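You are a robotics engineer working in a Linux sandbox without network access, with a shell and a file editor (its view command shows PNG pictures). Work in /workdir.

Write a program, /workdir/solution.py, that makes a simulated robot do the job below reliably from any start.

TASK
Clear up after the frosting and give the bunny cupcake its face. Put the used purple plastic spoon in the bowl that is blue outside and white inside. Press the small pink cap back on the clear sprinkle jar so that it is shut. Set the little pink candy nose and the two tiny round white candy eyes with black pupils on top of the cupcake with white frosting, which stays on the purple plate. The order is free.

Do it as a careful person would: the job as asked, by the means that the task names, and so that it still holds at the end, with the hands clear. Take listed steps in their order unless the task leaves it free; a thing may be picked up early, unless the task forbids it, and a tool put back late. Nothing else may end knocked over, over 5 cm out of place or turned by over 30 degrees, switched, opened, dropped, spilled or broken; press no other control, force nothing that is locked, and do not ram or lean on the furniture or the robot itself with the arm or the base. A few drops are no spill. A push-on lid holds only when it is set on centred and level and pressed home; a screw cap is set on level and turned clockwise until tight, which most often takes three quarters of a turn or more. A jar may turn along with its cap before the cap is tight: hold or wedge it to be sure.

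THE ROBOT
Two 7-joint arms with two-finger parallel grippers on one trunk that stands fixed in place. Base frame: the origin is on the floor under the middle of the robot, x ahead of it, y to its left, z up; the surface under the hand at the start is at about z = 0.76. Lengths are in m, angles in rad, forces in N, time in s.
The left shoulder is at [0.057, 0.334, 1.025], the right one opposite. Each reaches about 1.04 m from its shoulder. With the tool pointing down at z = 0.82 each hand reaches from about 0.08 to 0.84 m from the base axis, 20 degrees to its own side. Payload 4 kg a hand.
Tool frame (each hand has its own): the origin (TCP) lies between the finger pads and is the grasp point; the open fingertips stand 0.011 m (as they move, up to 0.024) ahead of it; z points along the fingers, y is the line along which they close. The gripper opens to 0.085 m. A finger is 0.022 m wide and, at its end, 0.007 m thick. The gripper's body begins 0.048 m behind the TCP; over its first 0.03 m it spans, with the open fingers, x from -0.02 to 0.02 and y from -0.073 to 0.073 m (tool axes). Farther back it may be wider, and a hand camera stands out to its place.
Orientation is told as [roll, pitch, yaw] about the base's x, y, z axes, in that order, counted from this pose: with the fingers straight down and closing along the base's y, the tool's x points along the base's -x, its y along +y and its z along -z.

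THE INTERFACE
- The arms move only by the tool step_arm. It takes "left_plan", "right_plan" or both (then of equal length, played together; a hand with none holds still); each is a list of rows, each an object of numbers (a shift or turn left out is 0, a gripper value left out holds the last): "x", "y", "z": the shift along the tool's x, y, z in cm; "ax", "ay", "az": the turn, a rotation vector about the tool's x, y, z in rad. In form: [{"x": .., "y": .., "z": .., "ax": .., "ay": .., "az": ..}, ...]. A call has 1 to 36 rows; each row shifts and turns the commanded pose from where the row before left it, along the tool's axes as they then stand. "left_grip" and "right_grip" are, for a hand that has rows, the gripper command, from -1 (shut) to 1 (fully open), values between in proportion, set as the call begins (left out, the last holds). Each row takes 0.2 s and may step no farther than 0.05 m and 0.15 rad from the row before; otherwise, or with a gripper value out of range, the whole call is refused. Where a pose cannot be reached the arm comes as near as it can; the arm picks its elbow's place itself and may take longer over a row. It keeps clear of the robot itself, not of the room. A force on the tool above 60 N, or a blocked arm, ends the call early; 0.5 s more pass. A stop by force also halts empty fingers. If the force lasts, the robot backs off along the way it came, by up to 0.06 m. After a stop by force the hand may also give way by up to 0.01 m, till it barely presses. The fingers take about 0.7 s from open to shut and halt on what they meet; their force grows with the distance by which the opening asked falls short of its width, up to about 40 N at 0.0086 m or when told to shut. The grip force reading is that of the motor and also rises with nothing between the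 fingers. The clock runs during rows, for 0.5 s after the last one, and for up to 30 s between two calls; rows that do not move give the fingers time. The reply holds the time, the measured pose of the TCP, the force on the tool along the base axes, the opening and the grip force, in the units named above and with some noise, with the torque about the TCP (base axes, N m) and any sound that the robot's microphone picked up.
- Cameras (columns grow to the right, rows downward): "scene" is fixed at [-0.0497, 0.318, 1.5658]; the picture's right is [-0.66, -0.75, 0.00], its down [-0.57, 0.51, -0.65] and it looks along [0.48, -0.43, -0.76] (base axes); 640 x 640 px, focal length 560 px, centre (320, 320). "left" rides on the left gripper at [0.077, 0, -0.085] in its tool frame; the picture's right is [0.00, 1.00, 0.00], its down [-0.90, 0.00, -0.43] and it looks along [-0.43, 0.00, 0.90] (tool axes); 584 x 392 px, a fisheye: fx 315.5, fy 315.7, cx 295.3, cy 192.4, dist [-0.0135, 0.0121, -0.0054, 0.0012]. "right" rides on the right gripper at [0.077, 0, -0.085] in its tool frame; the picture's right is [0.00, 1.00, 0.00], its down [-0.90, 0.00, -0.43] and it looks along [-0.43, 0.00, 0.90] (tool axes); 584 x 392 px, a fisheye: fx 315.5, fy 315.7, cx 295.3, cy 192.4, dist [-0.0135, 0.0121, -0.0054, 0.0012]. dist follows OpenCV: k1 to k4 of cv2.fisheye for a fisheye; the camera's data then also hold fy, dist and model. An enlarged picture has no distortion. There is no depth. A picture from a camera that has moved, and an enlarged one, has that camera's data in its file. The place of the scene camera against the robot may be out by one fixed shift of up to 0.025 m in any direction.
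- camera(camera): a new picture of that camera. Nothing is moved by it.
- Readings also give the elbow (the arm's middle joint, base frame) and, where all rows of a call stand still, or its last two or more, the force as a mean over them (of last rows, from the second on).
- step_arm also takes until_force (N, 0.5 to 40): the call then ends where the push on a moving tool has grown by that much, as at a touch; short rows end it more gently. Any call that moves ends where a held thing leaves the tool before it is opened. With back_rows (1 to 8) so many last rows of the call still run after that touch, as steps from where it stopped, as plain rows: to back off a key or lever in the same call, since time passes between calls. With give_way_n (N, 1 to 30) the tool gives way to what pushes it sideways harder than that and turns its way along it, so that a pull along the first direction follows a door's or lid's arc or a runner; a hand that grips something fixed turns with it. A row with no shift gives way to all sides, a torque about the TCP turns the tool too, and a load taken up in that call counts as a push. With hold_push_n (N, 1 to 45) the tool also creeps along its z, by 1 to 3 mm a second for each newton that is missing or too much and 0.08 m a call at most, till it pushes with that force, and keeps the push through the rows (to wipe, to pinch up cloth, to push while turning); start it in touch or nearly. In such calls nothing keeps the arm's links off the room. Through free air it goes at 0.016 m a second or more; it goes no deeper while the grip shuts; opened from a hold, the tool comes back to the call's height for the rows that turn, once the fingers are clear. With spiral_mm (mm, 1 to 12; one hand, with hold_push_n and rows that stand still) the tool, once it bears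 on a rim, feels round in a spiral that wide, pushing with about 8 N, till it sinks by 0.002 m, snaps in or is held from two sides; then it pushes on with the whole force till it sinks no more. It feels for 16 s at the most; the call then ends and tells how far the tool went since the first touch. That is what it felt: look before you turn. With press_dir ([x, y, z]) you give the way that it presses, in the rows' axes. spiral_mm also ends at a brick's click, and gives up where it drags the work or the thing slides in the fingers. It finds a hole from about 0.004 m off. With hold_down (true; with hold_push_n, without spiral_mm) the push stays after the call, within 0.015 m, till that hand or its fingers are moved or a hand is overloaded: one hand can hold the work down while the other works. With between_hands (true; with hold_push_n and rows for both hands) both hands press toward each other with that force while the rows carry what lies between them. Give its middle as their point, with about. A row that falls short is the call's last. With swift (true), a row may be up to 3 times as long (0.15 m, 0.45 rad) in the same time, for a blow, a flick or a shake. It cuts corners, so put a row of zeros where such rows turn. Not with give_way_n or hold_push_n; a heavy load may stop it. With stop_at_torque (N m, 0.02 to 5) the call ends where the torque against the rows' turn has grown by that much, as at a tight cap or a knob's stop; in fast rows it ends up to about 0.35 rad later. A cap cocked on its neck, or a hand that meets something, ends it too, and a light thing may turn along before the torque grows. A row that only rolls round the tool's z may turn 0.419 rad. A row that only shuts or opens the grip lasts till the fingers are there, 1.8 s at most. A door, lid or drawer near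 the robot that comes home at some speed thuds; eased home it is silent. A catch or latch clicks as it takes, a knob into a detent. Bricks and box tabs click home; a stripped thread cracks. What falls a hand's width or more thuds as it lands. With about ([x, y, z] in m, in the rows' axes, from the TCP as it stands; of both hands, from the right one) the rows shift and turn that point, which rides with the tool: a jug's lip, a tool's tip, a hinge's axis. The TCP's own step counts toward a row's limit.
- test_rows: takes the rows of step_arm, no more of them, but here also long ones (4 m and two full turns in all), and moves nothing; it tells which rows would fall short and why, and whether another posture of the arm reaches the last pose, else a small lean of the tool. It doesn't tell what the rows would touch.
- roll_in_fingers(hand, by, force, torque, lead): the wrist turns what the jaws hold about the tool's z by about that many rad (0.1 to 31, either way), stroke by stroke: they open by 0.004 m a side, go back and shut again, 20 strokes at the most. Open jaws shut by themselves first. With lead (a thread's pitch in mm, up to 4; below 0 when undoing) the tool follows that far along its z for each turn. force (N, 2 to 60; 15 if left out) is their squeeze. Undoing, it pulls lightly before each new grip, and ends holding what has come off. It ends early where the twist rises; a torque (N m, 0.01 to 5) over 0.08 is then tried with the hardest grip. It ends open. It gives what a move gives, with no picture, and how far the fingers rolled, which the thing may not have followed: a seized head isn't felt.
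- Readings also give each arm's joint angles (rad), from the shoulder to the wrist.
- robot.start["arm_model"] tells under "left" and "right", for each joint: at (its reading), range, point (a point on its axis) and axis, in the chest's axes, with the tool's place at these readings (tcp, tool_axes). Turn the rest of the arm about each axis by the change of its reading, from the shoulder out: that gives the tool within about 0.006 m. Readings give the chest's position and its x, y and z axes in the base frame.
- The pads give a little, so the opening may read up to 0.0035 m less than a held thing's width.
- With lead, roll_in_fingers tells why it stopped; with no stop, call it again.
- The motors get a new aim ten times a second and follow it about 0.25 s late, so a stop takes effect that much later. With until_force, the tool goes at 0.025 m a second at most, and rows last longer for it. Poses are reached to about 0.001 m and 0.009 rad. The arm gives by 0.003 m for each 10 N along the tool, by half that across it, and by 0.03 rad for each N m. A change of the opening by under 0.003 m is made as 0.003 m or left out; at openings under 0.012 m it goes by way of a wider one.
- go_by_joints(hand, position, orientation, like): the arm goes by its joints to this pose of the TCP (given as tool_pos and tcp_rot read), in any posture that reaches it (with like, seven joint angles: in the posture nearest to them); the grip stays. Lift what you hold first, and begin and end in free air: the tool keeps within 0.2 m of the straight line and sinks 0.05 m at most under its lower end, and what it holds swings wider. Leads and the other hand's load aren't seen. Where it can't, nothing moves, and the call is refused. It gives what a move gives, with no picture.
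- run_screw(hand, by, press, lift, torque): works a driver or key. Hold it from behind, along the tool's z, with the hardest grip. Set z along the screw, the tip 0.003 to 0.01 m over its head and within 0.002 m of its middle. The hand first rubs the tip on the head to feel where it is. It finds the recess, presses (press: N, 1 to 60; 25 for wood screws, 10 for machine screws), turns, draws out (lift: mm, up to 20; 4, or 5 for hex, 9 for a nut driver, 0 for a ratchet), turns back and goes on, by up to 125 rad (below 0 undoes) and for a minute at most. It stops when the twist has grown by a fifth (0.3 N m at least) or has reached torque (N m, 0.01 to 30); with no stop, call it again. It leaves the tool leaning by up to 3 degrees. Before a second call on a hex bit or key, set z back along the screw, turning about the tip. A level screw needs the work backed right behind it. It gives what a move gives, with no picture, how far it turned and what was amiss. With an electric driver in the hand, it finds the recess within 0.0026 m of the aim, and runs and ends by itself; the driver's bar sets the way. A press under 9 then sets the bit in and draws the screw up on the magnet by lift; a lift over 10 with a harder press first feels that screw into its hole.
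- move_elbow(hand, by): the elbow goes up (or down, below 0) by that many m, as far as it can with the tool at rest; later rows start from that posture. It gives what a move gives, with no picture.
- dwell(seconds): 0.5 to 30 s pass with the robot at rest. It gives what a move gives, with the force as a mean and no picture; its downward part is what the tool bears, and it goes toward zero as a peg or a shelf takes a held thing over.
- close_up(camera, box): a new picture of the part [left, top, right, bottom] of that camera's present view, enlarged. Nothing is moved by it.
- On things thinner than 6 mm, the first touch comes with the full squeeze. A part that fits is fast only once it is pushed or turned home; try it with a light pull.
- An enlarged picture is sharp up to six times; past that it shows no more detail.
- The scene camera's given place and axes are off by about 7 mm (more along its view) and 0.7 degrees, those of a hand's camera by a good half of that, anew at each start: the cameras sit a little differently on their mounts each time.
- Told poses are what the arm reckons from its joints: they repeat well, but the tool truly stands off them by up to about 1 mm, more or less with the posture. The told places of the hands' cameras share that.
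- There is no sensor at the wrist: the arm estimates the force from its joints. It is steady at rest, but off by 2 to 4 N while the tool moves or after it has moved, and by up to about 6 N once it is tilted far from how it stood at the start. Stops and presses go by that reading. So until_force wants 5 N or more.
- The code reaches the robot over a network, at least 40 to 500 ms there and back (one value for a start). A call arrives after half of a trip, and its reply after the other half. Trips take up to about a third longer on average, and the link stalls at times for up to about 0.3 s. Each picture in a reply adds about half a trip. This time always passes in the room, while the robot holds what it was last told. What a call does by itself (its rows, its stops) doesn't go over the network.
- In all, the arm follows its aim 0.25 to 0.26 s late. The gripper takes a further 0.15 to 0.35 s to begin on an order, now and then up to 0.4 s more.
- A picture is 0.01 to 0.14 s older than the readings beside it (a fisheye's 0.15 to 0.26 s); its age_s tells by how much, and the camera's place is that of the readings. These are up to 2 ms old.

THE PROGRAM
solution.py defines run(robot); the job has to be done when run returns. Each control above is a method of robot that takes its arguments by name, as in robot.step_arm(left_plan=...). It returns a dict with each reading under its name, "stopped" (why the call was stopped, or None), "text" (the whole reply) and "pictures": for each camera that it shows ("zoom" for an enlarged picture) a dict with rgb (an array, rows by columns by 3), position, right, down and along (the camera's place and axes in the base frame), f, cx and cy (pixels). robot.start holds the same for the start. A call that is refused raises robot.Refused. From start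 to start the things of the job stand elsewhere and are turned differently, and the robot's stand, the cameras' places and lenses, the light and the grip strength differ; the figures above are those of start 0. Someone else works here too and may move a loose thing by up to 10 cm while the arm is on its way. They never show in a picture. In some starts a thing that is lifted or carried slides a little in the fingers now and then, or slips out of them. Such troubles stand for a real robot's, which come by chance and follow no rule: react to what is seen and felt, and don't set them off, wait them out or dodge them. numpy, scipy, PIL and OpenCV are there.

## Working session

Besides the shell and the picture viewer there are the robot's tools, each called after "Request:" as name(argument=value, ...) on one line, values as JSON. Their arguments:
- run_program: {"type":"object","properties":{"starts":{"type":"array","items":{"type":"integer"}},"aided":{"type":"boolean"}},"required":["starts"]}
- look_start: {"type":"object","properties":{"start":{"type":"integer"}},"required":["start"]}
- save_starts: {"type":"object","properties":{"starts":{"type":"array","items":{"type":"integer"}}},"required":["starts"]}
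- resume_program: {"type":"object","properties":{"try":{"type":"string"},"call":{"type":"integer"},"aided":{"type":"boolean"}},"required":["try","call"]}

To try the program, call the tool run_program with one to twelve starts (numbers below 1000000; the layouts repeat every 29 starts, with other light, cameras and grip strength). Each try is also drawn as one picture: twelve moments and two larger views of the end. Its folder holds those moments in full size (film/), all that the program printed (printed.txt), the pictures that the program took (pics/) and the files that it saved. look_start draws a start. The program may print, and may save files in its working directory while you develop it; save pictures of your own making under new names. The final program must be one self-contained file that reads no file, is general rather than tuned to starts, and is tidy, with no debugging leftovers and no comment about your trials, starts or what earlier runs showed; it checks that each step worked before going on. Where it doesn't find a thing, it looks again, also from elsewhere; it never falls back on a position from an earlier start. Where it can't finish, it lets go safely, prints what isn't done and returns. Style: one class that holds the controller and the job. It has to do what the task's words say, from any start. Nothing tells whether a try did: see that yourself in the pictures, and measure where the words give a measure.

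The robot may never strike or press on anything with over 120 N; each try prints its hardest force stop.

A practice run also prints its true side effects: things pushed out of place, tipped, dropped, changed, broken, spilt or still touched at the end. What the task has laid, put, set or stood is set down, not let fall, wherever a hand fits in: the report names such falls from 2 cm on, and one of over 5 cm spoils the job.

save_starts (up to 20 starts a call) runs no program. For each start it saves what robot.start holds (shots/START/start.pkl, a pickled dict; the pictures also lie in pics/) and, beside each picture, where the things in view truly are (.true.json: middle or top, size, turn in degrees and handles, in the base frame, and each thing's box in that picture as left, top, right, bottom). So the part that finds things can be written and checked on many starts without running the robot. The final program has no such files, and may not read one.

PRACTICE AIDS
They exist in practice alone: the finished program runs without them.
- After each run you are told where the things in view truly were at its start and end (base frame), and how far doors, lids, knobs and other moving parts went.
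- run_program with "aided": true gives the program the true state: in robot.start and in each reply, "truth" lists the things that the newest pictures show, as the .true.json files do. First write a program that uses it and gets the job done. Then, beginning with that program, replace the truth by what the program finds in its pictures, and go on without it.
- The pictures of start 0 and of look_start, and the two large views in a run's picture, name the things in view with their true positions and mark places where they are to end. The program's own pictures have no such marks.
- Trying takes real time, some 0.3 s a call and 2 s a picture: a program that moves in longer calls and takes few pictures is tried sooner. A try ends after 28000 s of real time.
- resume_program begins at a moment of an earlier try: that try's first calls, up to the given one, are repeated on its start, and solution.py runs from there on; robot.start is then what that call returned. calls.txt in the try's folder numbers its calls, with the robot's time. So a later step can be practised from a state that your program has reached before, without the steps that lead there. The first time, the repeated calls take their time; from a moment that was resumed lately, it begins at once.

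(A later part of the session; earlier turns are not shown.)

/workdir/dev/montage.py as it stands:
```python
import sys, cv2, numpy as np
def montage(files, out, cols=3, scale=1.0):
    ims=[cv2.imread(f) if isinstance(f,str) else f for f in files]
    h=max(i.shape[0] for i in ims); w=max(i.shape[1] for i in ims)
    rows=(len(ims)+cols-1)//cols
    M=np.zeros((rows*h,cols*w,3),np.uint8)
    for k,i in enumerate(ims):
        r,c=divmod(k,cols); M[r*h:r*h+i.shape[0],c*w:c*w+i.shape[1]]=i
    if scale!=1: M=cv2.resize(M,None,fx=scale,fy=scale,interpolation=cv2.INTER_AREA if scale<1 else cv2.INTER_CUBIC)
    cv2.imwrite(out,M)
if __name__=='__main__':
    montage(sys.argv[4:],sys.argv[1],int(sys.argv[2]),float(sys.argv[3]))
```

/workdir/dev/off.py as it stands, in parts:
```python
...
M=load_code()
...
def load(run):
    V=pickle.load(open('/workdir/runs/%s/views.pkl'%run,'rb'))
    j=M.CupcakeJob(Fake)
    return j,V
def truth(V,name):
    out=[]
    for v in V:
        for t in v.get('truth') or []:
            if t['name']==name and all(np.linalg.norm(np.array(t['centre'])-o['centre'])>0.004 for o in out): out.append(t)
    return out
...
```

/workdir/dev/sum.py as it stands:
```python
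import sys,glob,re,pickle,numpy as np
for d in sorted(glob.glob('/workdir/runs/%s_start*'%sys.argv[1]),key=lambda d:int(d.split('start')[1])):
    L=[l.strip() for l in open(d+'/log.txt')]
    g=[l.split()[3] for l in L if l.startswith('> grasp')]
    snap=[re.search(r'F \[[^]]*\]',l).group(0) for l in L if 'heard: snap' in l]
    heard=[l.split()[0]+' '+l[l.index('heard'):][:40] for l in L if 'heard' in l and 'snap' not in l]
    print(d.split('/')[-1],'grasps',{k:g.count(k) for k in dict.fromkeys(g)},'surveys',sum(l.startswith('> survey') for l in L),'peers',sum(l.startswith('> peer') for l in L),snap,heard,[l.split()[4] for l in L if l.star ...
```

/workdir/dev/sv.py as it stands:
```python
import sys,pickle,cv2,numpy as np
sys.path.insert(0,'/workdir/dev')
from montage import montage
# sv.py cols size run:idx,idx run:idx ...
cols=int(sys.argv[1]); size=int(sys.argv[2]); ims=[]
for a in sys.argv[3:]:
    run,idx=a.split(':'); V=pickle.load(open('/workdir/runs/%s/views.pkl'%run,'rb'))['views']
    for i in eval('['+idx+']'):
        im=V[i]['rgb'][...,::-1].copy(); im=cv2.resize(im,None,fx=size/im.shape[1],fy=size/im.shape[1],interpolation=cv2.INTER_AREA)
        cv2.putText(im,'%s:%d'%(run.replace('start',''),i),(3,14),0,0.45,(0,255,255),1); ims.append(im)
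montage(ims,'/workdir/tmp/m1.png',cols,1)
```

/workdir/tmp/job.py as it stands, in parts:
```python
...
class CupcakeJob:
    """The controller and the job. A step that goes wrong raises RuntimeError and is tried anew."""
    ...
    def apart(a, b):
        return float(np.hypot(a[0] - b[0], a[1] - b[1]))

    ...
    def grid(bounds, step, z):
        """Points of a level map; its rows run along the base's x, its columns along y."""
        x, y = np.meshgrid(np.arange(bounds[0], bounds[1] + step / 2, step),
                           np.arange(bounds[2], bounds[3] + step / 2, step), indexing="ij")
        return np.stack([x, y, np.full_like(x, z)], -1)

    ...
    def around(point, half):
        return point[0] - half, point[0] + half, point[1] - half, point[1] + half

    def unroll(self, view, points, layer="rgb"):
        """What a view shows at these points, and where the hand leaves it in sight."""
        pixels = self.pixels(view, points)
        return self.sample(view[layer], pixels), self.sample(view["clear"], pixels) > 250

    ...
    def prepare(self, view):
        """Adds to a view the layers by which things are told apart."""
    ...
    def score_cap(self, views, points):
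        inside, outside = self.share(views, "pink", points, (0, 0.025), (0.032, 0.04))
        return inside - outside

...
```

Request:
run_program(starts=[0,1,2,3,5,6], aided=true)

```text
start 0: the program ran to its end; ended at 325 s after 162 calls; force stops 0; side effects: none; picture: runs/026_start0/film.png
truly, at the start (base frame, m): plastic spoon middle [0.295, -0.181, 0.766], turned 63.0 degrees; cereal bowl middle [0.518, -0.15, 0.794], turned 90.0 degrees; sprinkle jar middle [0.346, 0.171, 0.812], turned -173.0 degrees; candy nose middle [0.575, 0.167, 0.762], turned 112.0 degrees; frosted cupcake middle [0.355, 0.019, 0.789]; golden syrup bottle flip lid middle [0.57, 0.5, 0.931], turned to -0.0 degrees (shut 0.0, open 150.0); jar cap middle [0.38, 0.24, 0.765], turned 90.0 degrees; golden syrup bottle middle [0.57, 0.5, 0.843], turned 110.0 degrees; sugar bunny ear middle [0.395, -0.039, 0.765], turned 114.0 degrees; sugar bunny ear middle [0.407, -0.012, 0.765], turned 98.0 degrees; liquorice whisker middle [0.331, -0.043, 0.764], turned 150.0 degrees; plastic plate middle [0.353, 0.0, 0.77], turned 93.0 degrees; plastic spoon middle [0.413, 0.475, 0.766], turned -174.0 degrees; liquorice whisker middle [0.319, -0.018, 0.764], turned 120.0 degrees; liquorice whisker middle [0.298, 0.006, 0.764], turned 90.0 degrees; ramekin middle [0.675, 0.445, 0.783], turned 90.0 degrees
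truly, at the end (base frame, m): plastic spoon middle [0.527, -0.177, 0.806], turned 107.0 degrees; cereal bowl middle [0.518, -0.15, 0.794], turned 90.0 degrees; sprinkle jar middle [0.347, 0.168, 0.812], turned -174.0 degrees; candy nose middle [0.378, 0.019, 0.811], turned 112.0 degrees; frosted cupcake middle [0.355, 0.019, 0.789]; candy eye middle [0.359, 0.035, 0.812], turned -97.0 degrees; candy eye middle [0.36, 0.002, 0.813], turned 164.0 degrees; plastic spoon middle [0.413, 0.475, 0.766], turned -174.0 degrees; golden syrup bottle middle [0.57, 0.5, 0.843], turned 110.0 degrees; turntable platter middle [0.615, -0.43, 0.823], turned to 0.0 degrees (shut 0.0, open 360.0); cooling rack middle [0.45, 0.69, 0.769], turned -180.0 degrees; plain cupcake in a yellow case middle [0.559, 0.651, 0.802]; plain cupcake in a pink case middle [0.449, 0.73, 0.801]; jar cap middle [0.347, 0.168, 0.861], turned 94.0 degrees; cake turntable middle [0.615, -0.43, 0.786], turned 90.0 degrees
truly, parts that move: golden syrup bottle flip lid turns from 0 (shut) to 150 (open) degrees: -0 at the start, -0 to -0 on the way, -0 at the end; turntable platter turns from 0 (shut) to 360 (open) degrees: 0 at the start, 0 to 0 on the way, 0 at the end
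At the spoon: the spoon is not between the fingers
At the spoon: the spoon has been moved

start 1: the program ran to its end; ended at 311 s after 158 calls; force stops 0; side effects: none; picture: runs/026_start1/film.png
truly, at the start (base frame, m): plastic spoon middle [0.522, -0.38, 0.766], turned 8.0 degrees; cereal bowl middle [0.562, -0.25, 0.794], turned 90.0 degrees; sprinkle jar middle [0.408, 0.055, 0.812], turned -70.0 degrees; candy nose middle [0.593, 0.152, 0.762], turned 168.0 degrees; frosted cupcake middle [0.399, -0.081, 0.789]; candy eye middle [0.712, 0.178, 0.762], turned 156.0 degrees; candy eye middle [0.642, 0.044, 0.762], turned 102.0 degrees; golden syrup bottle flip lid middle [0.62, 0.4, 0.931], turned to -0.0 degrees (shut 0.0, open 150.0); jar cap middle [0.43, 0.14, 0.765], turned 90.0 degrees; sugar bunny ear middle [0.439, -0.139, 0.765], turned 114.0 degrees; liquorice whisker middle [0.375, -0.143, 0.764], turned 150.0 degrees; plastic plate middle [0.397, -0.1, 0.77], turned 93.0 degrees; sugar bunny ear middle [0.451, -0.112, 0.765], turned 98.0 degrees; plastic spoon middle [0.457, 0.375, 0.766], turned -174.0 degrees; golden syrup bottle middle [0.62, 0.4, 0.843], turned 110.0 degrees
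truly, at the end (base frame, m): plastic spoon middle [0.555, -0.224, 0.807], turned -77.0 degrees; cereal bowl middle [0.562, -0.25, 0.794], turned 90.0 degrees; sprinkle jar middle [0.411, 0.052, 0.812], turned -69.0 degrees; candy nose middle [0.421, -0.08, 0.811], turned 161.0 degrees; frosted cupcake middle [0.399, -0.081, 0.789]; candy eye middle [0.405, -0.098, 0.813], turned 45.0 degrees; candy eye middle [0.404, -0.066, 0.812], turned 90.0 degrees; plain cupcake in a blue case middle [0.39, 0.555, 0.801]; plastic spoon middle [0.457, 0.375, 0.766], turned -174.0 degrees; cooling rack middle [0.5, 0.59, 0.769], turned -180.0 degrees; turntable platter middle [0.665, -0.53, 0.823], turned to 0.0 degrees (shut 0.0, open 360.0); cake turntable middle [0.665, -0.53, 0.786], turned 90.0 degrees; liquorice whisker middle [0.375, -0.143, 0.764], turned 150.0 degrees; sugar bunny ear middle [0.439, -0.139, 0.765], turned 114.0 degrees
truly, parts that move: golden syrup bottle flip lid turns from 0 (shut) to 150 (open) degrees: -0 at the start, -0 to -0 on the way, -0 at the end; turntable platter turns from 0 (shut) to 360 (open) degrees: 0 at the start, 0 to 0 on the way, 0 at the end

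start 2: the program ran to its end; ended at 307 s after 149 calls; force stops 0; side effects: none; picture: runs/026_start2/film.png
truly, at the start (base frame, m): plastic spoon middle [0.396, -0.376, 0.766], turned -75.0 degrees; cereal bowl middle [0.56, -0.25, 0.794], turned 90.0 degrees; sprinkle jar middle [0.394, 0.26, 0.812], turned -150.0 degrees; candy nose middle [0.374, -0.217, 0.762], turned 90.0 degrees; frosted cupcake middle [0.397, -0.081, 0.789]; jar cap middle [0.43, 0.14, 0.765], turned 90.0 degrees; sugar bunny ear middle [0.437, -0.139, 0.765], turned 114.0 degrees; liquorice whisker middle [0.373, -0.143, 0.764], turned 150.0 degrees; plastic plate middle [0.395, -0.1, 0.77], turned 93.0 degrees; liquorice whisker middle [0.361, -0.118, 0.764], turned 120.0 degrees; sugar bunny ear middle [0.449, -0.112, 0.765], turned 98.0 degrees; liquorice whisker middle [0.34, -0.094, 0.764], turned 90.0 degrees; golden syrup bottle flip lid middle [0.62, 0.4, 0.931], turned to -0.0 degrees (shut 0.0, open 150.0); plastic spoon middle [0.455, 0.375, 0.766], turned -174.0 degrees; golden syrup bottle middle [0.62, 0.4, 0.843], turned 110.0 degrees
truly, at the end (base frame, m): plastic spoon middle [0.556, -0.223, 0.806], turned -80.0 degrees; cereal bowl middle [0.56, -0.25, 0.794], turned 90.0 degrees; sprinkle jar middle [0.394, 0.256, 0.812], turned -150.0 degrees; candy nose middle [0.419, -0.08, 0.811], turned 91.0 degrees; frosted cupcake middle [0.397, -0.081, 0.789]; candy eye middle [0.403, -0.066, 0.812], turned 66.0 degrees; candy eye middle [0.404, -0.098, 0.813], turned 71.0 degrees; plain cupcake in a blue case middle [0.39, 0.555, 0.801]; jar cap middle [0.394, 0.256, 0.861], turned 94.0 degrees; golden syrup bottle flip lid middle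 [0.62, 0.4, 0.931], turned to -0.0 degrees (shut 0.0, open 150.0); plastic spoon middle [0.455, 0.375, 0.766], turned -174.0 degrees; plain cupcake in a pink case middle [0.499, 0.63, 0.801]; cooling rack middle [0.5, 0.59, 0.769], turned -180.0 degrees; golden syrup bottle middle [0.62, 0.4, 0.843], turned 110.0 degrees; plain cupcake in a yellow case middle [0.609, 0.551, 0.802]; turntable platter middle [0.665, -0.53, 0.823], turned to 0.0 degrees (shut 0.0, open 360.0)
truly, parts that move: golden syrup bottle flip lid turns from 0 (shut) to 150 (open) degrees: -0 at the start, -0 to -0 on the way, -0 at the end; turntable platter turns from 0 (shut) to 360 (open) degrees: 0 at the start, 0 to 0 on the way, 0 at the end

start 3: the program ran to its end; ended at 313 s after 165 calls; force stops 0; side effects: none; picture: runs/026_start3/film.png
truly, at the start (base frame, m): plastic spoon middle [0.466, -0.508, 0.766], turned -103.0 degrees; cereal bowl middle [0.565, -0.293, 0.794], turned 90.0 degrees; sprinkle jar middle [0.356, 0.061, 0.812], turned 21.0 degrees; candy nose middle [0.724, -0.061, 0.762], turned -2.0 degrees; frosted cupcake middle [0.402, -0.124, 0.789]; candy eye middle [0.526, -0.157, 0.762], turned 99.0 degrees; jar cap middle [0.48, 0.14, 0.765], turned 90.0 degrees; liquorice whisker middle [0.378, -0.186, 0.764], turned 150.0 degrees; sugar bunny ear middle [0.442, -0.182, 0.765], turned 114.0 degrees; liquorice whisker middle [0.366, -0.161, 0.764], turned 120.0 degrees; plastic plate middle [0.4, -0.143, 0.77], turned 93.0 degrees; sugar bunny ear middle [0.454, -0.155, 0.765], turned 98.0 degrees; golden syrup bottle flip lid middle [0.67, 0.4, 0.931], turned to -0.0 degrees (shut 0.0, open 150.0); plastic spoon middle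 [0.46, 0.332, 0.766], turned -174.0 degrees
truly, at the end (base frame, m): plastic spoon middle [0.572, -0.266, 0.807], turned -108.0 degrees; cereal bowl middle [0.565, -0.293, 0.794], turned 90.0 degrees; sprinkle jar middle [0.357, 0.057, 0.812], turned 23.0 degrees; candy nose middle [0.426, -0.124, 0.811], turned -2.0 degrees; frosted cupcake middle [0.402, -0.124, 0.789]; candy eye middle [0.406, -0.141, 0.813], turned 79.0 degrees; candy eye middle [0.409, -0.109, 0.812], turned 88.0 degrees; plastic spoon middle [0.46, 0.332, 0.766], turned -174.0 degrees; liquorice whisker middle [0.378, -0.186, 0.764], turned 150.0 degrees; sugar bunny ear middle [0.442, -0.182, 0.765], turned 114.0 degrees; turntable platter middle [0.715, -0.53, 0.823], turned to 0.0 degrees (shut 0.0, open 360.0); liquorice whisker middle [0.366, -0.161, 0.764], turned 120.0 degrees; sugar bunny ear middle [0.454, -0.155, 0.765], turned 98.0 degrees; plastic plate middle [0.4, -0.143, 0.77], turned 93.0 degrees; liquorice whisker middle [0.345, -0.137, 0.764], turned 90.0 degrees; cake turntable middle [0.715, -0.53, 0.786], turned 90.0 degrees
truly, parts that move: golden syrup bottle flip lid turns from 0 (shut) to 150 (open) degrees: -0 at the start, -0 to -0 on the way, -0 at the end; turntable platter turns from 0 (shut) to 360 (open) degrees: 0 at the start, 0 to 0 on the way, 0 at the end
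At the nose: the nose is not between the fingers

start 5: the program ran to its end; ended at 508 s after 254 calls; force stops 0; side effects: none; picture: runs/026_start5/film.png
truly, at the start (base frame, m): plastic spoon middle [0.487, -0.32, 0.766], turned 39.0 degrees; cereal bowl middle [0.489, -0.153, 0.794], turned -98.0 degrees; sprinkle jar middle [0.469, 0.398, 0.812], turned 113.0 degrees; candy nose middle [0.58, 0.053, 0.762], turned 8.0 degrees; frosted cupcake middle [0.352, 0.063, 0.789]; candy eye middle [0.373, 0.19, 0.762], turned 34.0 degrees; golden syrup bottle flip lid middle [0.62, 0.5, 0.931], turned to -0.0 degrees (shut 0.0, open 150.0); jar cap middle [0.43, 0.24, 0.765], turned 90.0 degrees; golden syrup bottle middle [0.62, 0.5, 0.843], turned 110.0 degrees; sugar bunny ear middle [0.392, 0.005, 0.765], turned 114.0 degrees; sugar bunny ear middle [0.404, 0.032, 0.765], turned 98.0 degrees; liquorice whisker middle [0.328, 0.001, 0.764], turned 150.0 degrees; plastic spoon middle [0.41, 0.519, 0.766], turned -174.0 degrees; plastic plate middle [0.35, 0.044, 0.77], turned 93.0 degrees; liquorice whisker middle [0.316, 0.026, 0.764], turned 120.0 degrees; liquorice whisker middle [0.295, 0.05, 0.764], turned 90.0 degrees
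truly, at the end (base frame, m): plastic spoon middle [0.495, -0.179, 0.808], turned 108.0 degrees; cereal bowl middle [0.489, -0.153, 0.794], turned -98.0 degrees; sprinkle jar middle [0.469, 0.398, 0.812], turned 113.0 degrees; candy nose middle [0.375, 0.062, 0.811], turned 12.0 degrees; frosted cupcake middle [0.352, 0.063, 0.789]; candy eye middle [0.356, 0.047, 0.812], turned -36.0 degrees; candy eye middle [0.359, 0.08, 0.812], turned -46.0 degrees; plastic spoon middle [0.41, 0.519, 0.766], turned -174.0 degrees; golden syrup bottle flip lid middle [0.62, 0.5, 0.931], turned to -0.0 degrees (shut 0.0, open 150.0); plain cupcake in a blue case middle [0.39, 0.654, 0.801]; golden syrup bottle middle [0.62, 0.5, 0.843], turned 110.0 degrees; cooling rack middle [0.5, 0.69, 0.769], turned 180.0 degrees; jar cap middle [0.431, 0.24, 0.765], turned 90.0 degrees; plain cupcake in a pink case middle [0.5, 0.73, 0.801]; turntable platter middle [0.665, -0.43, 0.823], turned to 0.0 degrees (shut 0.0, open 360.0); plain cupcake in a yellow case middle [0.61, 0.651, 0.802]
truly, parts that move: golden syrup bottle flip lid turns from 0 (shut) to 150 (open) degrees: -0 at the start, -0 to -0 on the way, -0 at the end; turntable platter turns from 0 (shut) to 360 (open) degrees: 0 at the start, 0 to 0 on the way, 0 at the end
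At the cap: the cap was not found
At the cap: the cap was not found
At the cap: the cap was not found
At the cap: the cap was not found
At the cap: the hand met something on its way down
Not done: the jar is not shut

start 6: the program ran to its end; ended at 287 s after 153 calls; force stops 0; side effects: none; picture: runs/026_start6/film.png
truly, at the start (base frame, m): plastic spoon middle [0.381, -0.454, 0.766], turned -122.0 degrees; cereal bowl middle [0.515, -0.276, 0.794], turned 90.0 degrees; sprinkle jar middle [0.615, 0.217, 0.812], turned -84.0 degrees; candy nose middle [0.488, -0.096, 0.762], turned -45.0 degrees; frosted cupcake middle [0.352, -0.107, 0.789]; jar cap middle [0.43, 0.19, 0.765], turned 90.0 degrees; sugar bunny ear middle [0.392, -0.165, 0.765], turned 114.0 degrees; sugar bunny ear middle [0.404, -0.138, 0.765], turned 98.0 degrees; plastic plate middle [0.35, -0.126, 0.77], turned 93.0 degrees; liquorice whisker middle [0.328, -0.169, 0.764], turned 150.0 degrees; liquorice whisker middle [0.316, -0.144, 0.764], turned 120.0 degrees; liquorice whisker middle [0.296, -0.12, 0.764], turned 90.0 degrees; plastic spoon middle [0.41, 0.349, 0.766], turned -174.0 degrees; golden syrup bottle flip lid middle [0.62, 0.45, 0.931], turned to -0.0 degrees (shut 0.0, open 150.0); golden syrup bottle middle [0.62, 0.45, 0.843], turned 110.0 degrees
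truly, at the end (base frame, m): plastic spoon middle [0.53, -0.251, 0.806], turned -121.0 degrees; cereal bowl middle [0.515, -0.276, 0.794], turned 90.0 degrees; sprinkle jar middle [0.615, 0.214, 0.812], turned -85.0 degrees; candy nose middle [0.374, -0.108, 0.811], turned -41.0 degrees; frosted cupcake middle [0.352, -0.107, 0.789]; candy eye middle [0.36, -0.092, 0.812], turned -24.0 degrees; candy eye middle [0.356, -0.123, 0.812], turned 49.0 degrees; plain cupcake in a blue case middle [0.39, 0.605, 0.801]; golden syrup bottle flip lid middle [0.62, 0.45, 0.931], turned to -0.0 degrees (shut 0.0, open 150.0); plastic spoon middle [0.41, 0.349, 0.766], turned -174.0 degrees; golden syrup bottle middle [0.62, 0.45, 0.843], turned 110.0 degrees; cooling rack middle [0.5, 0.64, 0.769], turned -180.0 degrees; plain cupcake in a pink case middle [0.499, 0.68, 0.801]; turntable platter middle [0.665, -0.48, 0.823], turned to 0.0 degrees (shut 0.0, open 360.0); cake turntable middle [0.665, -0.48, 0.786], turned 90.0 degrees; jar cap middle [0.615, 0.214, 0.861], turned 93.0 degrees
truly, parts that move: golden syrup bottle flip lid turns from 0 (shut) to 150 (open) degrees: -0 at the start, -0 to -0 on the way, -0 at the end; turntable platter turns from 0 (shut) to 360 (open) degrees: 0 at the start, 0 to 0 on the way, 0 at the end
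```

```bash
cd /workdir/dev; python3 sum.py 026; grep -n -E "fit_edges|measure_cap|> find|< survey|> peer|!!|^ +cap " ../runs/026_start5/log.txt | cut -c1-170 | head -70
```

```text
026_start0 grasps {'cap': 1, 'nose': 1, 'eye': 2, 'spoon': 2} surveys 1 peers 16 ['F [-3.0, 1.6, 20.3]'] [] []
026_start1 grasps {'cap': 1, 'nose': 1, 'eye': 3, 'spoon': 1} surveys 1 peers 12 ['F [-1.6, 3.8, 19.0]'] [] []
026_start2 grasps {'cap': 1, 'nose': 1, 'eye': 3, 'spoon': 1} surveys 1 peers 12 ['F [-3.1, 2.8, 24.2]'] [] []
026_start3 grasps {'cap': 1, 'nose': 2, 'eye': 2, 'spoon': 1} surveys 1 peers 15 ['F [-3.3, 2.6, 22.1]'] [] []
026_start5 grasps {'cap': 1, 'nose': 1, 'eye': 4, 'spoon': 1} surveys 6 peers 16 [] [] []
026_start6 grasps {'cap': 1, 'nose': 1, 'eye': 3, 'spoon': 1} surveys 1 peers 12 ['F [-2.9, 2.3, 20.9]'] [] []
30:< survey None middle 0.0008 0.0008 
31:      cap ()  
40:  > find jar
41:    > peer left jar [0.4720 0.3815 0.8300] 0.0000
47:        < fit_edges ([0.4686 0.3986], 0.8491) cpu0.3
53:  > find cap left
77:    < survey None middle 0.0008 0.0008 
78:      cap ()  
86:    !! RuntimeError the cap was not found
87:  !! RuntimeError the cap was not found
90:  > find jar
91:    > peer left jar [0.4719 0.3843 0.8300] 1.2000
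97:        < fit_edges ([0.4689 0.3976], 0.8881) cpu0.3
103:  > find cap left
127:    < survey None middle 0.0008 0.0008 
128:      cap ()  
136:    !! RuntimeError the cap was not found
137:  !! RuntimeError the cap was not found
140:  > find jar
141:    > peer left jar [0.4725 0.3786 0.8300] 0.0000
147:        < fit_edges ([0.4686 0.3986], 0.8535) cpu0.4
153:  > find cap left
177:    < survey None middle 0.0008 0.0008 
178:      cap ()  
186:    !! RuntimeError the cap was not found
187:  !! RuntimeError the cap was not found
190:  > find jar
191:    > peer left jar [0.4717 0.3839 0.8300] 1.2000
197:        < fit_edges ([0.4688 0.3976], 0.8961) cpu0.4
203:  > find cap left
227:    < survey None middle 0.0008 0.0008 
228:      cap ()  
236:    !! RuntimeError the cap was not found
237:  !! RuntimeError the cap was not found
240:  > find jar
241:    > peer left jar [0.4733 0.3771 0.8300] 0.0000
247:        < fit_edges ([0.4686 0.3985], 0.8503) cpu0.4
253:  > find cap left
277:    < survey None middle 0.0008 0.0008 
278:      cap ([0.4306 0.2385 0.7660])  
286:    > peer left cap [0.4306 0.2385 0.7660] 0
292:        < fit_edges ([0.4294 0.2408], 0.9224) cpu0.1
293:        < fit_edges ([0.4368 0.2334], 0.1375) cpu0.0
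294:      < measure_cap [0.4294 0.2408 0.7650] ERR[cap] mm [-0.6  0.8] z 0.765 tilt 0 cpu0.1
302:        < fit_edges ([0.4295 0.2404], 0.9326) cpu0.1
303:        < fit_edges ([0.4365 0.2342], 0.0813) cpu0.0
304:      < measure_cap [0.4295 0.2404 0.7650] ERR[cap] mm [-0.5  0.4] z 0.765 tilt 0 cpu0.1
315:        < fit_edges ([0.4296 0.2406], 0.7391) cpu0.1
316:        < fit_edges ([0.4324 0.2297], 0.1261) cpu0.0
317:      < measure_cap [0.4296 0.2406 0.7792] ERR[cap] mm [-0.4  0.6] z 0.779 tilt 0 cpu0.1
322:    !! RuntimeError the hand met something on its way down
323:  !! RuntimeError the hand met something on its way down
338:    > find cupcake left
339:      > peer left cupcake [0.3543 0.0610 0.8020] 1.2000
348:  > find nose
349:    > peer left nose [0.5799 0.0525 0.7630] 1.2000
384:    > find cupcake left
385:      > peer left cupcake [0.3533 0.0619 0.8020] 1.2000
396:  > find eye
397:    > peer left eye [0.4766 0.1827 0.7620] 0.0000
466:    > find cupcake left
467:      > peer left cupcake [0.3531 0.0621 0.8020] 0.0000
479:  > find eye
480:    > peer left eye [0.3739 0.1895 0.7620] 0.0000
520:    > find cupcake left
521:      > peer left cupcake [0.3531 0.0623 0.8020] 0.0000
534:  > find bowl
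535:    > peer right bowl [0.4880 -0.1533 0.8280] 0.0000
541:  > find spoon right
542:    > peer right spoon [0.4862 -0.3202 0.7650] 0.0000
```

```bash
cd /workdir/dev; python3 sv.py 2 584 026_start5:0,2,4,6,8,1; sed -n 286,337p ../runs/026_start5/log.txt | cut -c1-190; cat > t_cap5.py <<'EOF'
from off import *
D=pickle.load(open('/workdir/runs/026_start5/views.pkl','rb'))
j=M.CupcakeJob(Fake); j.mount,j.gain=D['mount'],D['gain']; print(j.gain)
V=[j.prepare(dict(v)) for v in D['views'][:10]]
c=np.array([0.43,0.24,0.766])
pts=j.grid(j.around(c,0.05),0.002,c[2])
print(j.score_cap(V,pts).max())
for i,v in enumerate(V):
    rgb,seen=j.unroll(v,j.grid(j.around(c,0.015),0.002,c[2]))
    if seen.mean()>0.3:
        m=np.median(rgb[seen],0)*j.gain[v['hand']]/255
        print(i,v['hand'],seen.mean(),np.median(rgb[seen],0),cv2.cvtColor(np.float32([[np.minimum(m,j.gain[v['hand']].min())]]),cv2.COLOR_RGB2HSV),j.score_cap([v],pts).max())
EOF
python3 t_cap5.py
```

```text
    > peer left cap [0.4306 0.2385 0.7660] 0
      #126 r t252.3 n19 [0.3600 -0.4790 1.0409] F [2.5, -1.8, -2.3] w 0.0851 g0.0
      #127 l t256.3 n16 [0.4313 0.2788 0.9207] F [-1.2, -2.7, 0.4] w 0.0851 g0.0
      #128 VIEW 77
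    > measure left cap [0.4306 0.2385 0.7660]
      #129 VIEW 78
        < fit_edges ([0.4294 0.2408], 0.9224) cpu0.1
        < fit_edges ([0.4368 0.2334], 0.1375) cpu0.0
      < measure_cap [0.4294 0.2408 0.7650] ERR[cap] mm [-0.6  0.8] z 0.765 tilt 0 cpu0.1
    < measure [0.4294 0.2408 0.7650] ERR[cap] mm [-0.6  0.8] z 0.765 tilt 0 cpu0.3
  > pick left cap [0.4294 0.2408 0.7650]
    < best_pose [0.4302 0.2408 0.7775 1.6096 0.0000] cpu0.1
    #130 l t259.9 n8 [0.4295 0.2411 0.8373] F [0.2, -3.0, -0.6] w 0.0684 g0.1
    #131 l t262.4 n9 [0.4309 0.2404 0.8070] F [-0.8, -1.9, -1.3] w 0.0684 g0.0
    > measure left cap [0.4294 0.2408 0.7650]
      #132 VIEW 79
        < fit_edges ([0.4295 0.2404], 0.9326) cpu0.1
        < fit_edges ([0.4365 0.2342], 0.0813) cpu0.0
      < measure_cap [0.4295 0.2404 0.7650] ERR[cap] mm [-0.5  0.4] z 0.765 tilt 0 cpu0.1
    < measure [0.4295 0.2404 0.7650] ERR[cap] mm [-0.5  0.4] z 0.765 tilt 0 cpu0.3
    > grasp left cap [0.4303 0.2405 0.7775 1.6096 0.0000] 0.0500
      #133 l t264.4 n4 [0.4299 0.2408 0.7943] F [0.1, -1.5, -0.6] w 0.0684 g0.0
      #134 l t266.1 n5 [0.4308 0.2400 0.7845] F [-0.5, -2.3, 0.2] w 0.0684 g0.0
      #135 l t268.9 n20 [0.4309 0.2403 0.7770] F [-0.2, -3.2, 0.9] w 0.0684 g0.0 stopped in row 10 (left hand): the force on the tool changed by as much as was asked; the commanded pose now 
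      #136 l t269.8 n1 [0.4310 0.2403 0.7803] F [1.2, -3.0, 0.0] w 0.0684 g0.1
      #137 l t271.9 n4 [0.4310 0.2402 0.7807] F [2.3, -2.5, -1.2] w 0.0536 g17.0
    #138 l t273.9 n6 [0.4307 0.2407 0.7949] F [0.8, -1.6, -2.1] w 0.0536 g17.8
    > check_load
      #139 VIEW 80
        < fit_edges ([0.4296 0.2406], 0.7391) cpu0.1
        < fit_edges ([0.4324 0.2297], 0.1261) cpu0.0
      < measure_cap [0.4296 0.2406 0.7792] ERR[cap] mm [-0.4  0.6] z 0.779 tilt 0 cpu0.1
  > set_cap left
    < best_pose [0.4719 0.3900 0.8677 1.5928 0.0020] cpu0.1
    #140 l t279.4 n20 [0.4716 0.3896 0.9044] F [-0.3, -1.7, 0.1] w 0.0536 g18.2
    #141 l t281.5 n11 [0.4723 0.3893 0.8835] F [0.1, -2.6, 0.2] w 0.0536 g16.9 stopped in row 7 (left hand): the force on the tool changed by as much as was asked; the commanded pose now li
    !! RuntimeError the hand met something on its way down
  !! RuntimeError the hand met something on its way down
> recover
  > put_back [0.4310 0.2402 0.7807 1.6110 0.0020]
    #142 l t286.1 n19 [0.4308 0.2407 0.8477] F [0.7, -2.8, -0.6] w 0.0536 g16.7
    #143 l t290.0 n16 [0.4311 0.2404 0.7868] F [0.3, -1.7, -2.1] w 0.0536 g18.3
    #144 l t292.5 n7 [0.4311 0.2405 0.7808] F [0.2, -1.8, -0.1] w 0.0536 g16.8 stopped in row 7 (left hand): the force on the tool changed by as much as was asked; the commanded pose now li
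    > lose
    > let_go left 0.0680 0.0200
      #145 l t294.4 n4 [0.4311 0.2405 0.7808] F [-0.2, -1.3, -0.6] w 0.0688 g0.1
      #146 l t296.3 n6 [0.4306 0.2406 0.8009] F [-0.4, -2.2, -0.8] w 0.0688 g0.2
  > let_go left 0.0768 0.1041
    #147 l t298.2 n4 [0.4305 0.2406 0.8008] F [-0.3, -2.3, -0.6] w 0.0768 g0.0
    #148 l t301.8 n14 [0.4307 0.2410 0.9051] F [-0.8, -1.3, -1.4] w 0.0768 g0.1
> add_candy nose
  > read_face left
{'left': array([0.89052288, 0.9981685 , 1.14255765]), 'right': array([0.94645941, 0.97682709, 1.08730159])}
0.30045062
0 left 1.0 [238. 147. 164.] [[[3.226011e+02 3.076923e-01 8.311547e-01]]] 1.0
2 left 1.0 [220. 158. 174.] [[[2.9578043e+02 2.0670702e-01 7.7962756e-01]]] 0.13819048
4 left 1.0 [247. 197. 210.] [[[2.8595944e+02 1.3406596e-01 8.9052290e-01]]] 0.1380655
5 right 0.35546875 [237. 169. 188.] [[[3.2015790e+02 2.6404020e-01 8.7965053e-01]]] 0.84554607
6 left 1.0 [247. 178. 196.] [[[2.9483585e+02 2.0660459e-01 8.7820119e-01]]] 0.13472988
8 left 0.66796875 [249. 178. 196.] [[[2.9714554e+02 2.0660459e-01 8.7820119e-01]]] 0.5602999
```

View /workdir/tmp/m1.png

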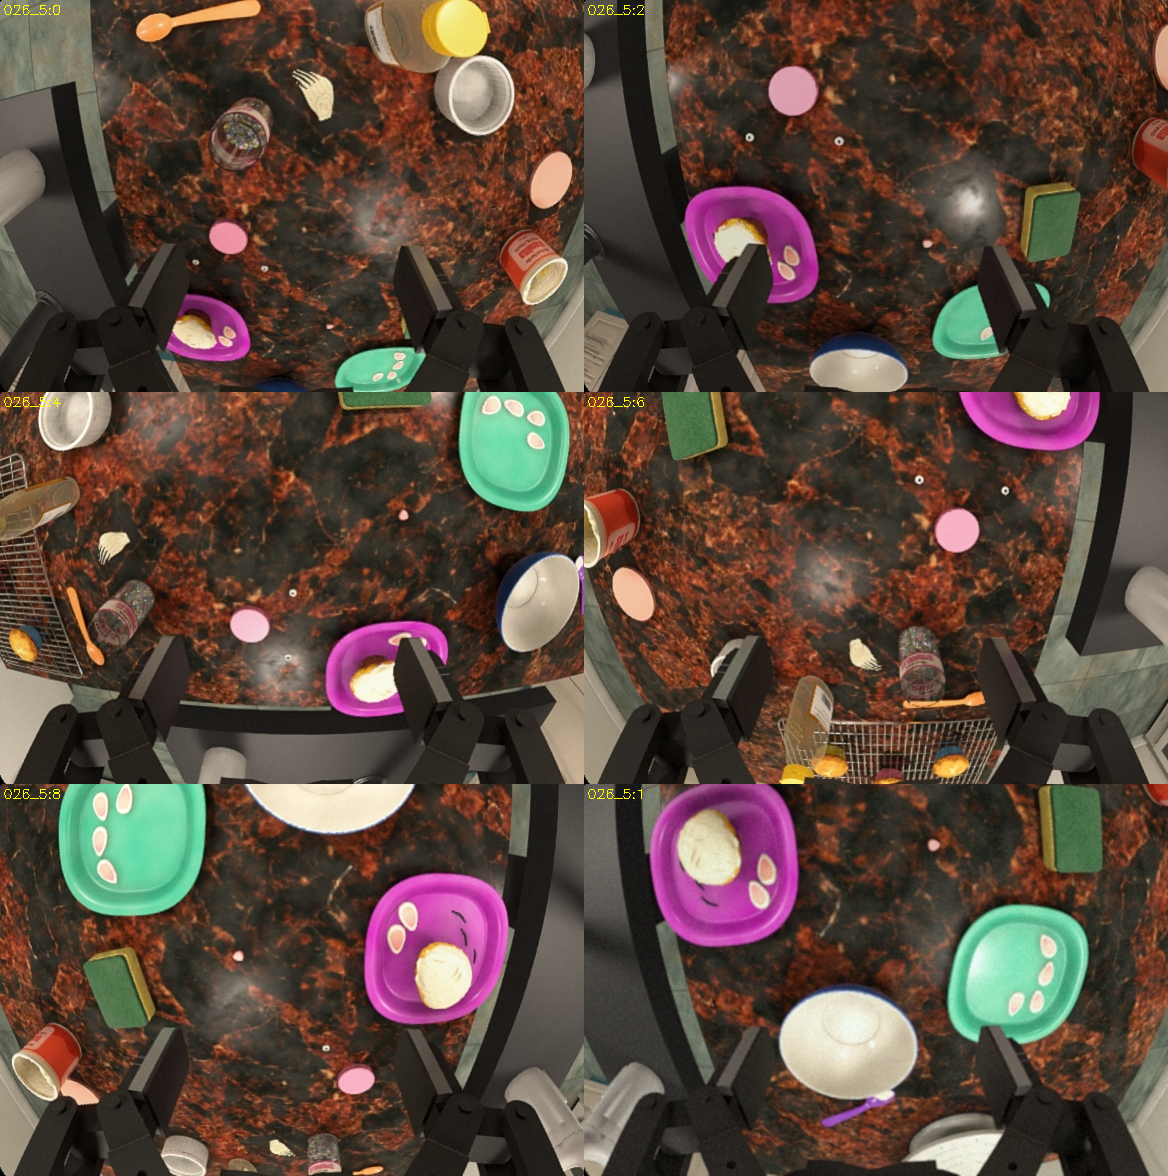

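```bash
cd /workdir/dev; cat > t_cap6.py <<'EOF'
from off import *
import os
for run in sys.argv[1:]:
    f='/workdir/runs/%s/views.pkl'%run
    if not os.path.exists(f): continue
    D=pickle.load(open(f,'rb'))
    if not isinstance(D,dict) or 'gain' not in D: continue
    j=M.CupcakeJob(Fake); j.mount,j.gain=D['mount'],D['gain']
    V=[j.prepare(dict(v)) for v in D['views'][:10]]
    T=truth(V,'jar cap')
    if not T or T[0]['centre'][2]>0.8: continue
    c=np.array(T[0]['centre'])
    out=[]
    for i,v in enumerate(V):
        rgb,seen=j.unroll(v,j.grid(j.around(c,0.015),0.002,c[2]+0.004))
        if seen.mean()>0.9 and j.apart(v['position'],c)<0.25:
            m=np.median(rgb[seen],0)*j.gain[v['hand']]/255
            h,s,val=cv2.cvtColor(np.float32([[np.minimum(m,j.gain[v['hand']].min())]]),cv2.COLOR_RGB2HSV)[0,0]
            out.append('%3.0f/%.2f/%.2f'%(h,s,val))
    pts=j.grid(M.AREA,0.002,0.766); sc=j.score_cap(V,pts); d=np.linalg.norm((pts-c)[...,:2],axis=-1)
    print(run,'score %.2f other %.2f'%(sc[d<0.02].max(),sc[d>0.05].max()),' '.join(out))
EOF
python3 t_cap6.py $(ls ../runs | grep -E '^0(15|16|17|24|26)')
```

```text
015_start13 score 0.99 other 0.15 332/0.34/0.82 316/0.23/0.89
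015_start2 score 0.99 other 0.45 327/0.33/0.90 320/0.26/0.90 317/0.28/0.90 329/0.36/0.83
015_start29 score 0.99 other 0.20 317/0.27/0.88 321/0.29/0.88
015_start9 score 0.99 other 0.17 323/0.32/0.89 321/0.30/0.89 325/0.33/0.87
016_start30 score 0.98 other 0.47 321/0.29/0.86 309/0.21/0.88 313/0.24/0.91 325/0.30/0.87
016_start36 score 1.00 other 0.26 326/0.35/0.91 320/0.28/0.91 326/0.35/0.88
016_start39 score 0.92 other 0.17 317/0.27/0.88 311/0.26/0.87
016_start4 score 0.99 other 0.18 329/0.35/0.84 328/0.33/0.87
016_start40 score 1.00 other 0.17 330/0.28/0.78 328/0.24/0.81 330/0.28/0.88 332/0.30/0.88
016_start41 score 0.99 other 0.16 326/0.33/0.87 325/0.28/0.79 328/0.35/0.82
016_start45 score 1.00 other 0.16 328/0.36/0.85 324/0.29/0.83 326/0.34/0.89
016_start46 score 1.00 other 0.13 319/0.30/0.82 313/0.24/0.82 319/0.30/0.83
017_start13 score 0.99 other 0.27 330/0.34/0.82 314/0.24/0.89
017_start29 score 0.98 other 0.20 314/0.26/0.87 319/0.29/0.87
017_start39 score 0.91 other 0.17 315/0.27/0.87 310/0.26/0.87
024_start13 score 0.99 other 0.18 331/0.34/0.82 315/0.23/0.89
024_start39 score 0.91 other 0.15 317/0.27/0.88 311/0.26/0.87
024_start4 score 0.99 other 0.16 329/0.35/0.83 327/0.33/0.87
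024_start8 score 1.00 other 0.30 330/0.36/0.87 326/0.29/0.89 324/0.31/0.90 331/0.36/0.84
026_start0 score 1.00 other 0.18 329/0.32/0.77 329/0.33/0.84
026_start1 score 0.99 other 0.36 335/0.36/0.87 333/0.30/0.86 334/0.34/0.83 335/0.36/0.87
026_start2 score 0.99 other 0.48 328/0.33/0.90 322/0.26/0.90 319/0.28/0.90 331/0.36/0.83
026_start3 score 1.00 other 0.58 323/0.31/0.82 322/0.29/0.86 324/0.31/0.80 325/0.32/0.87
026_start5 score 0.30 other 0.15 296/0.20/0.78 285/0.13/0.89 295/0.21/0.88
026_start6 score 0.99 other 0.17 330/0.29/0.86 307/0.15/0.86 323/0.25/0.86
```

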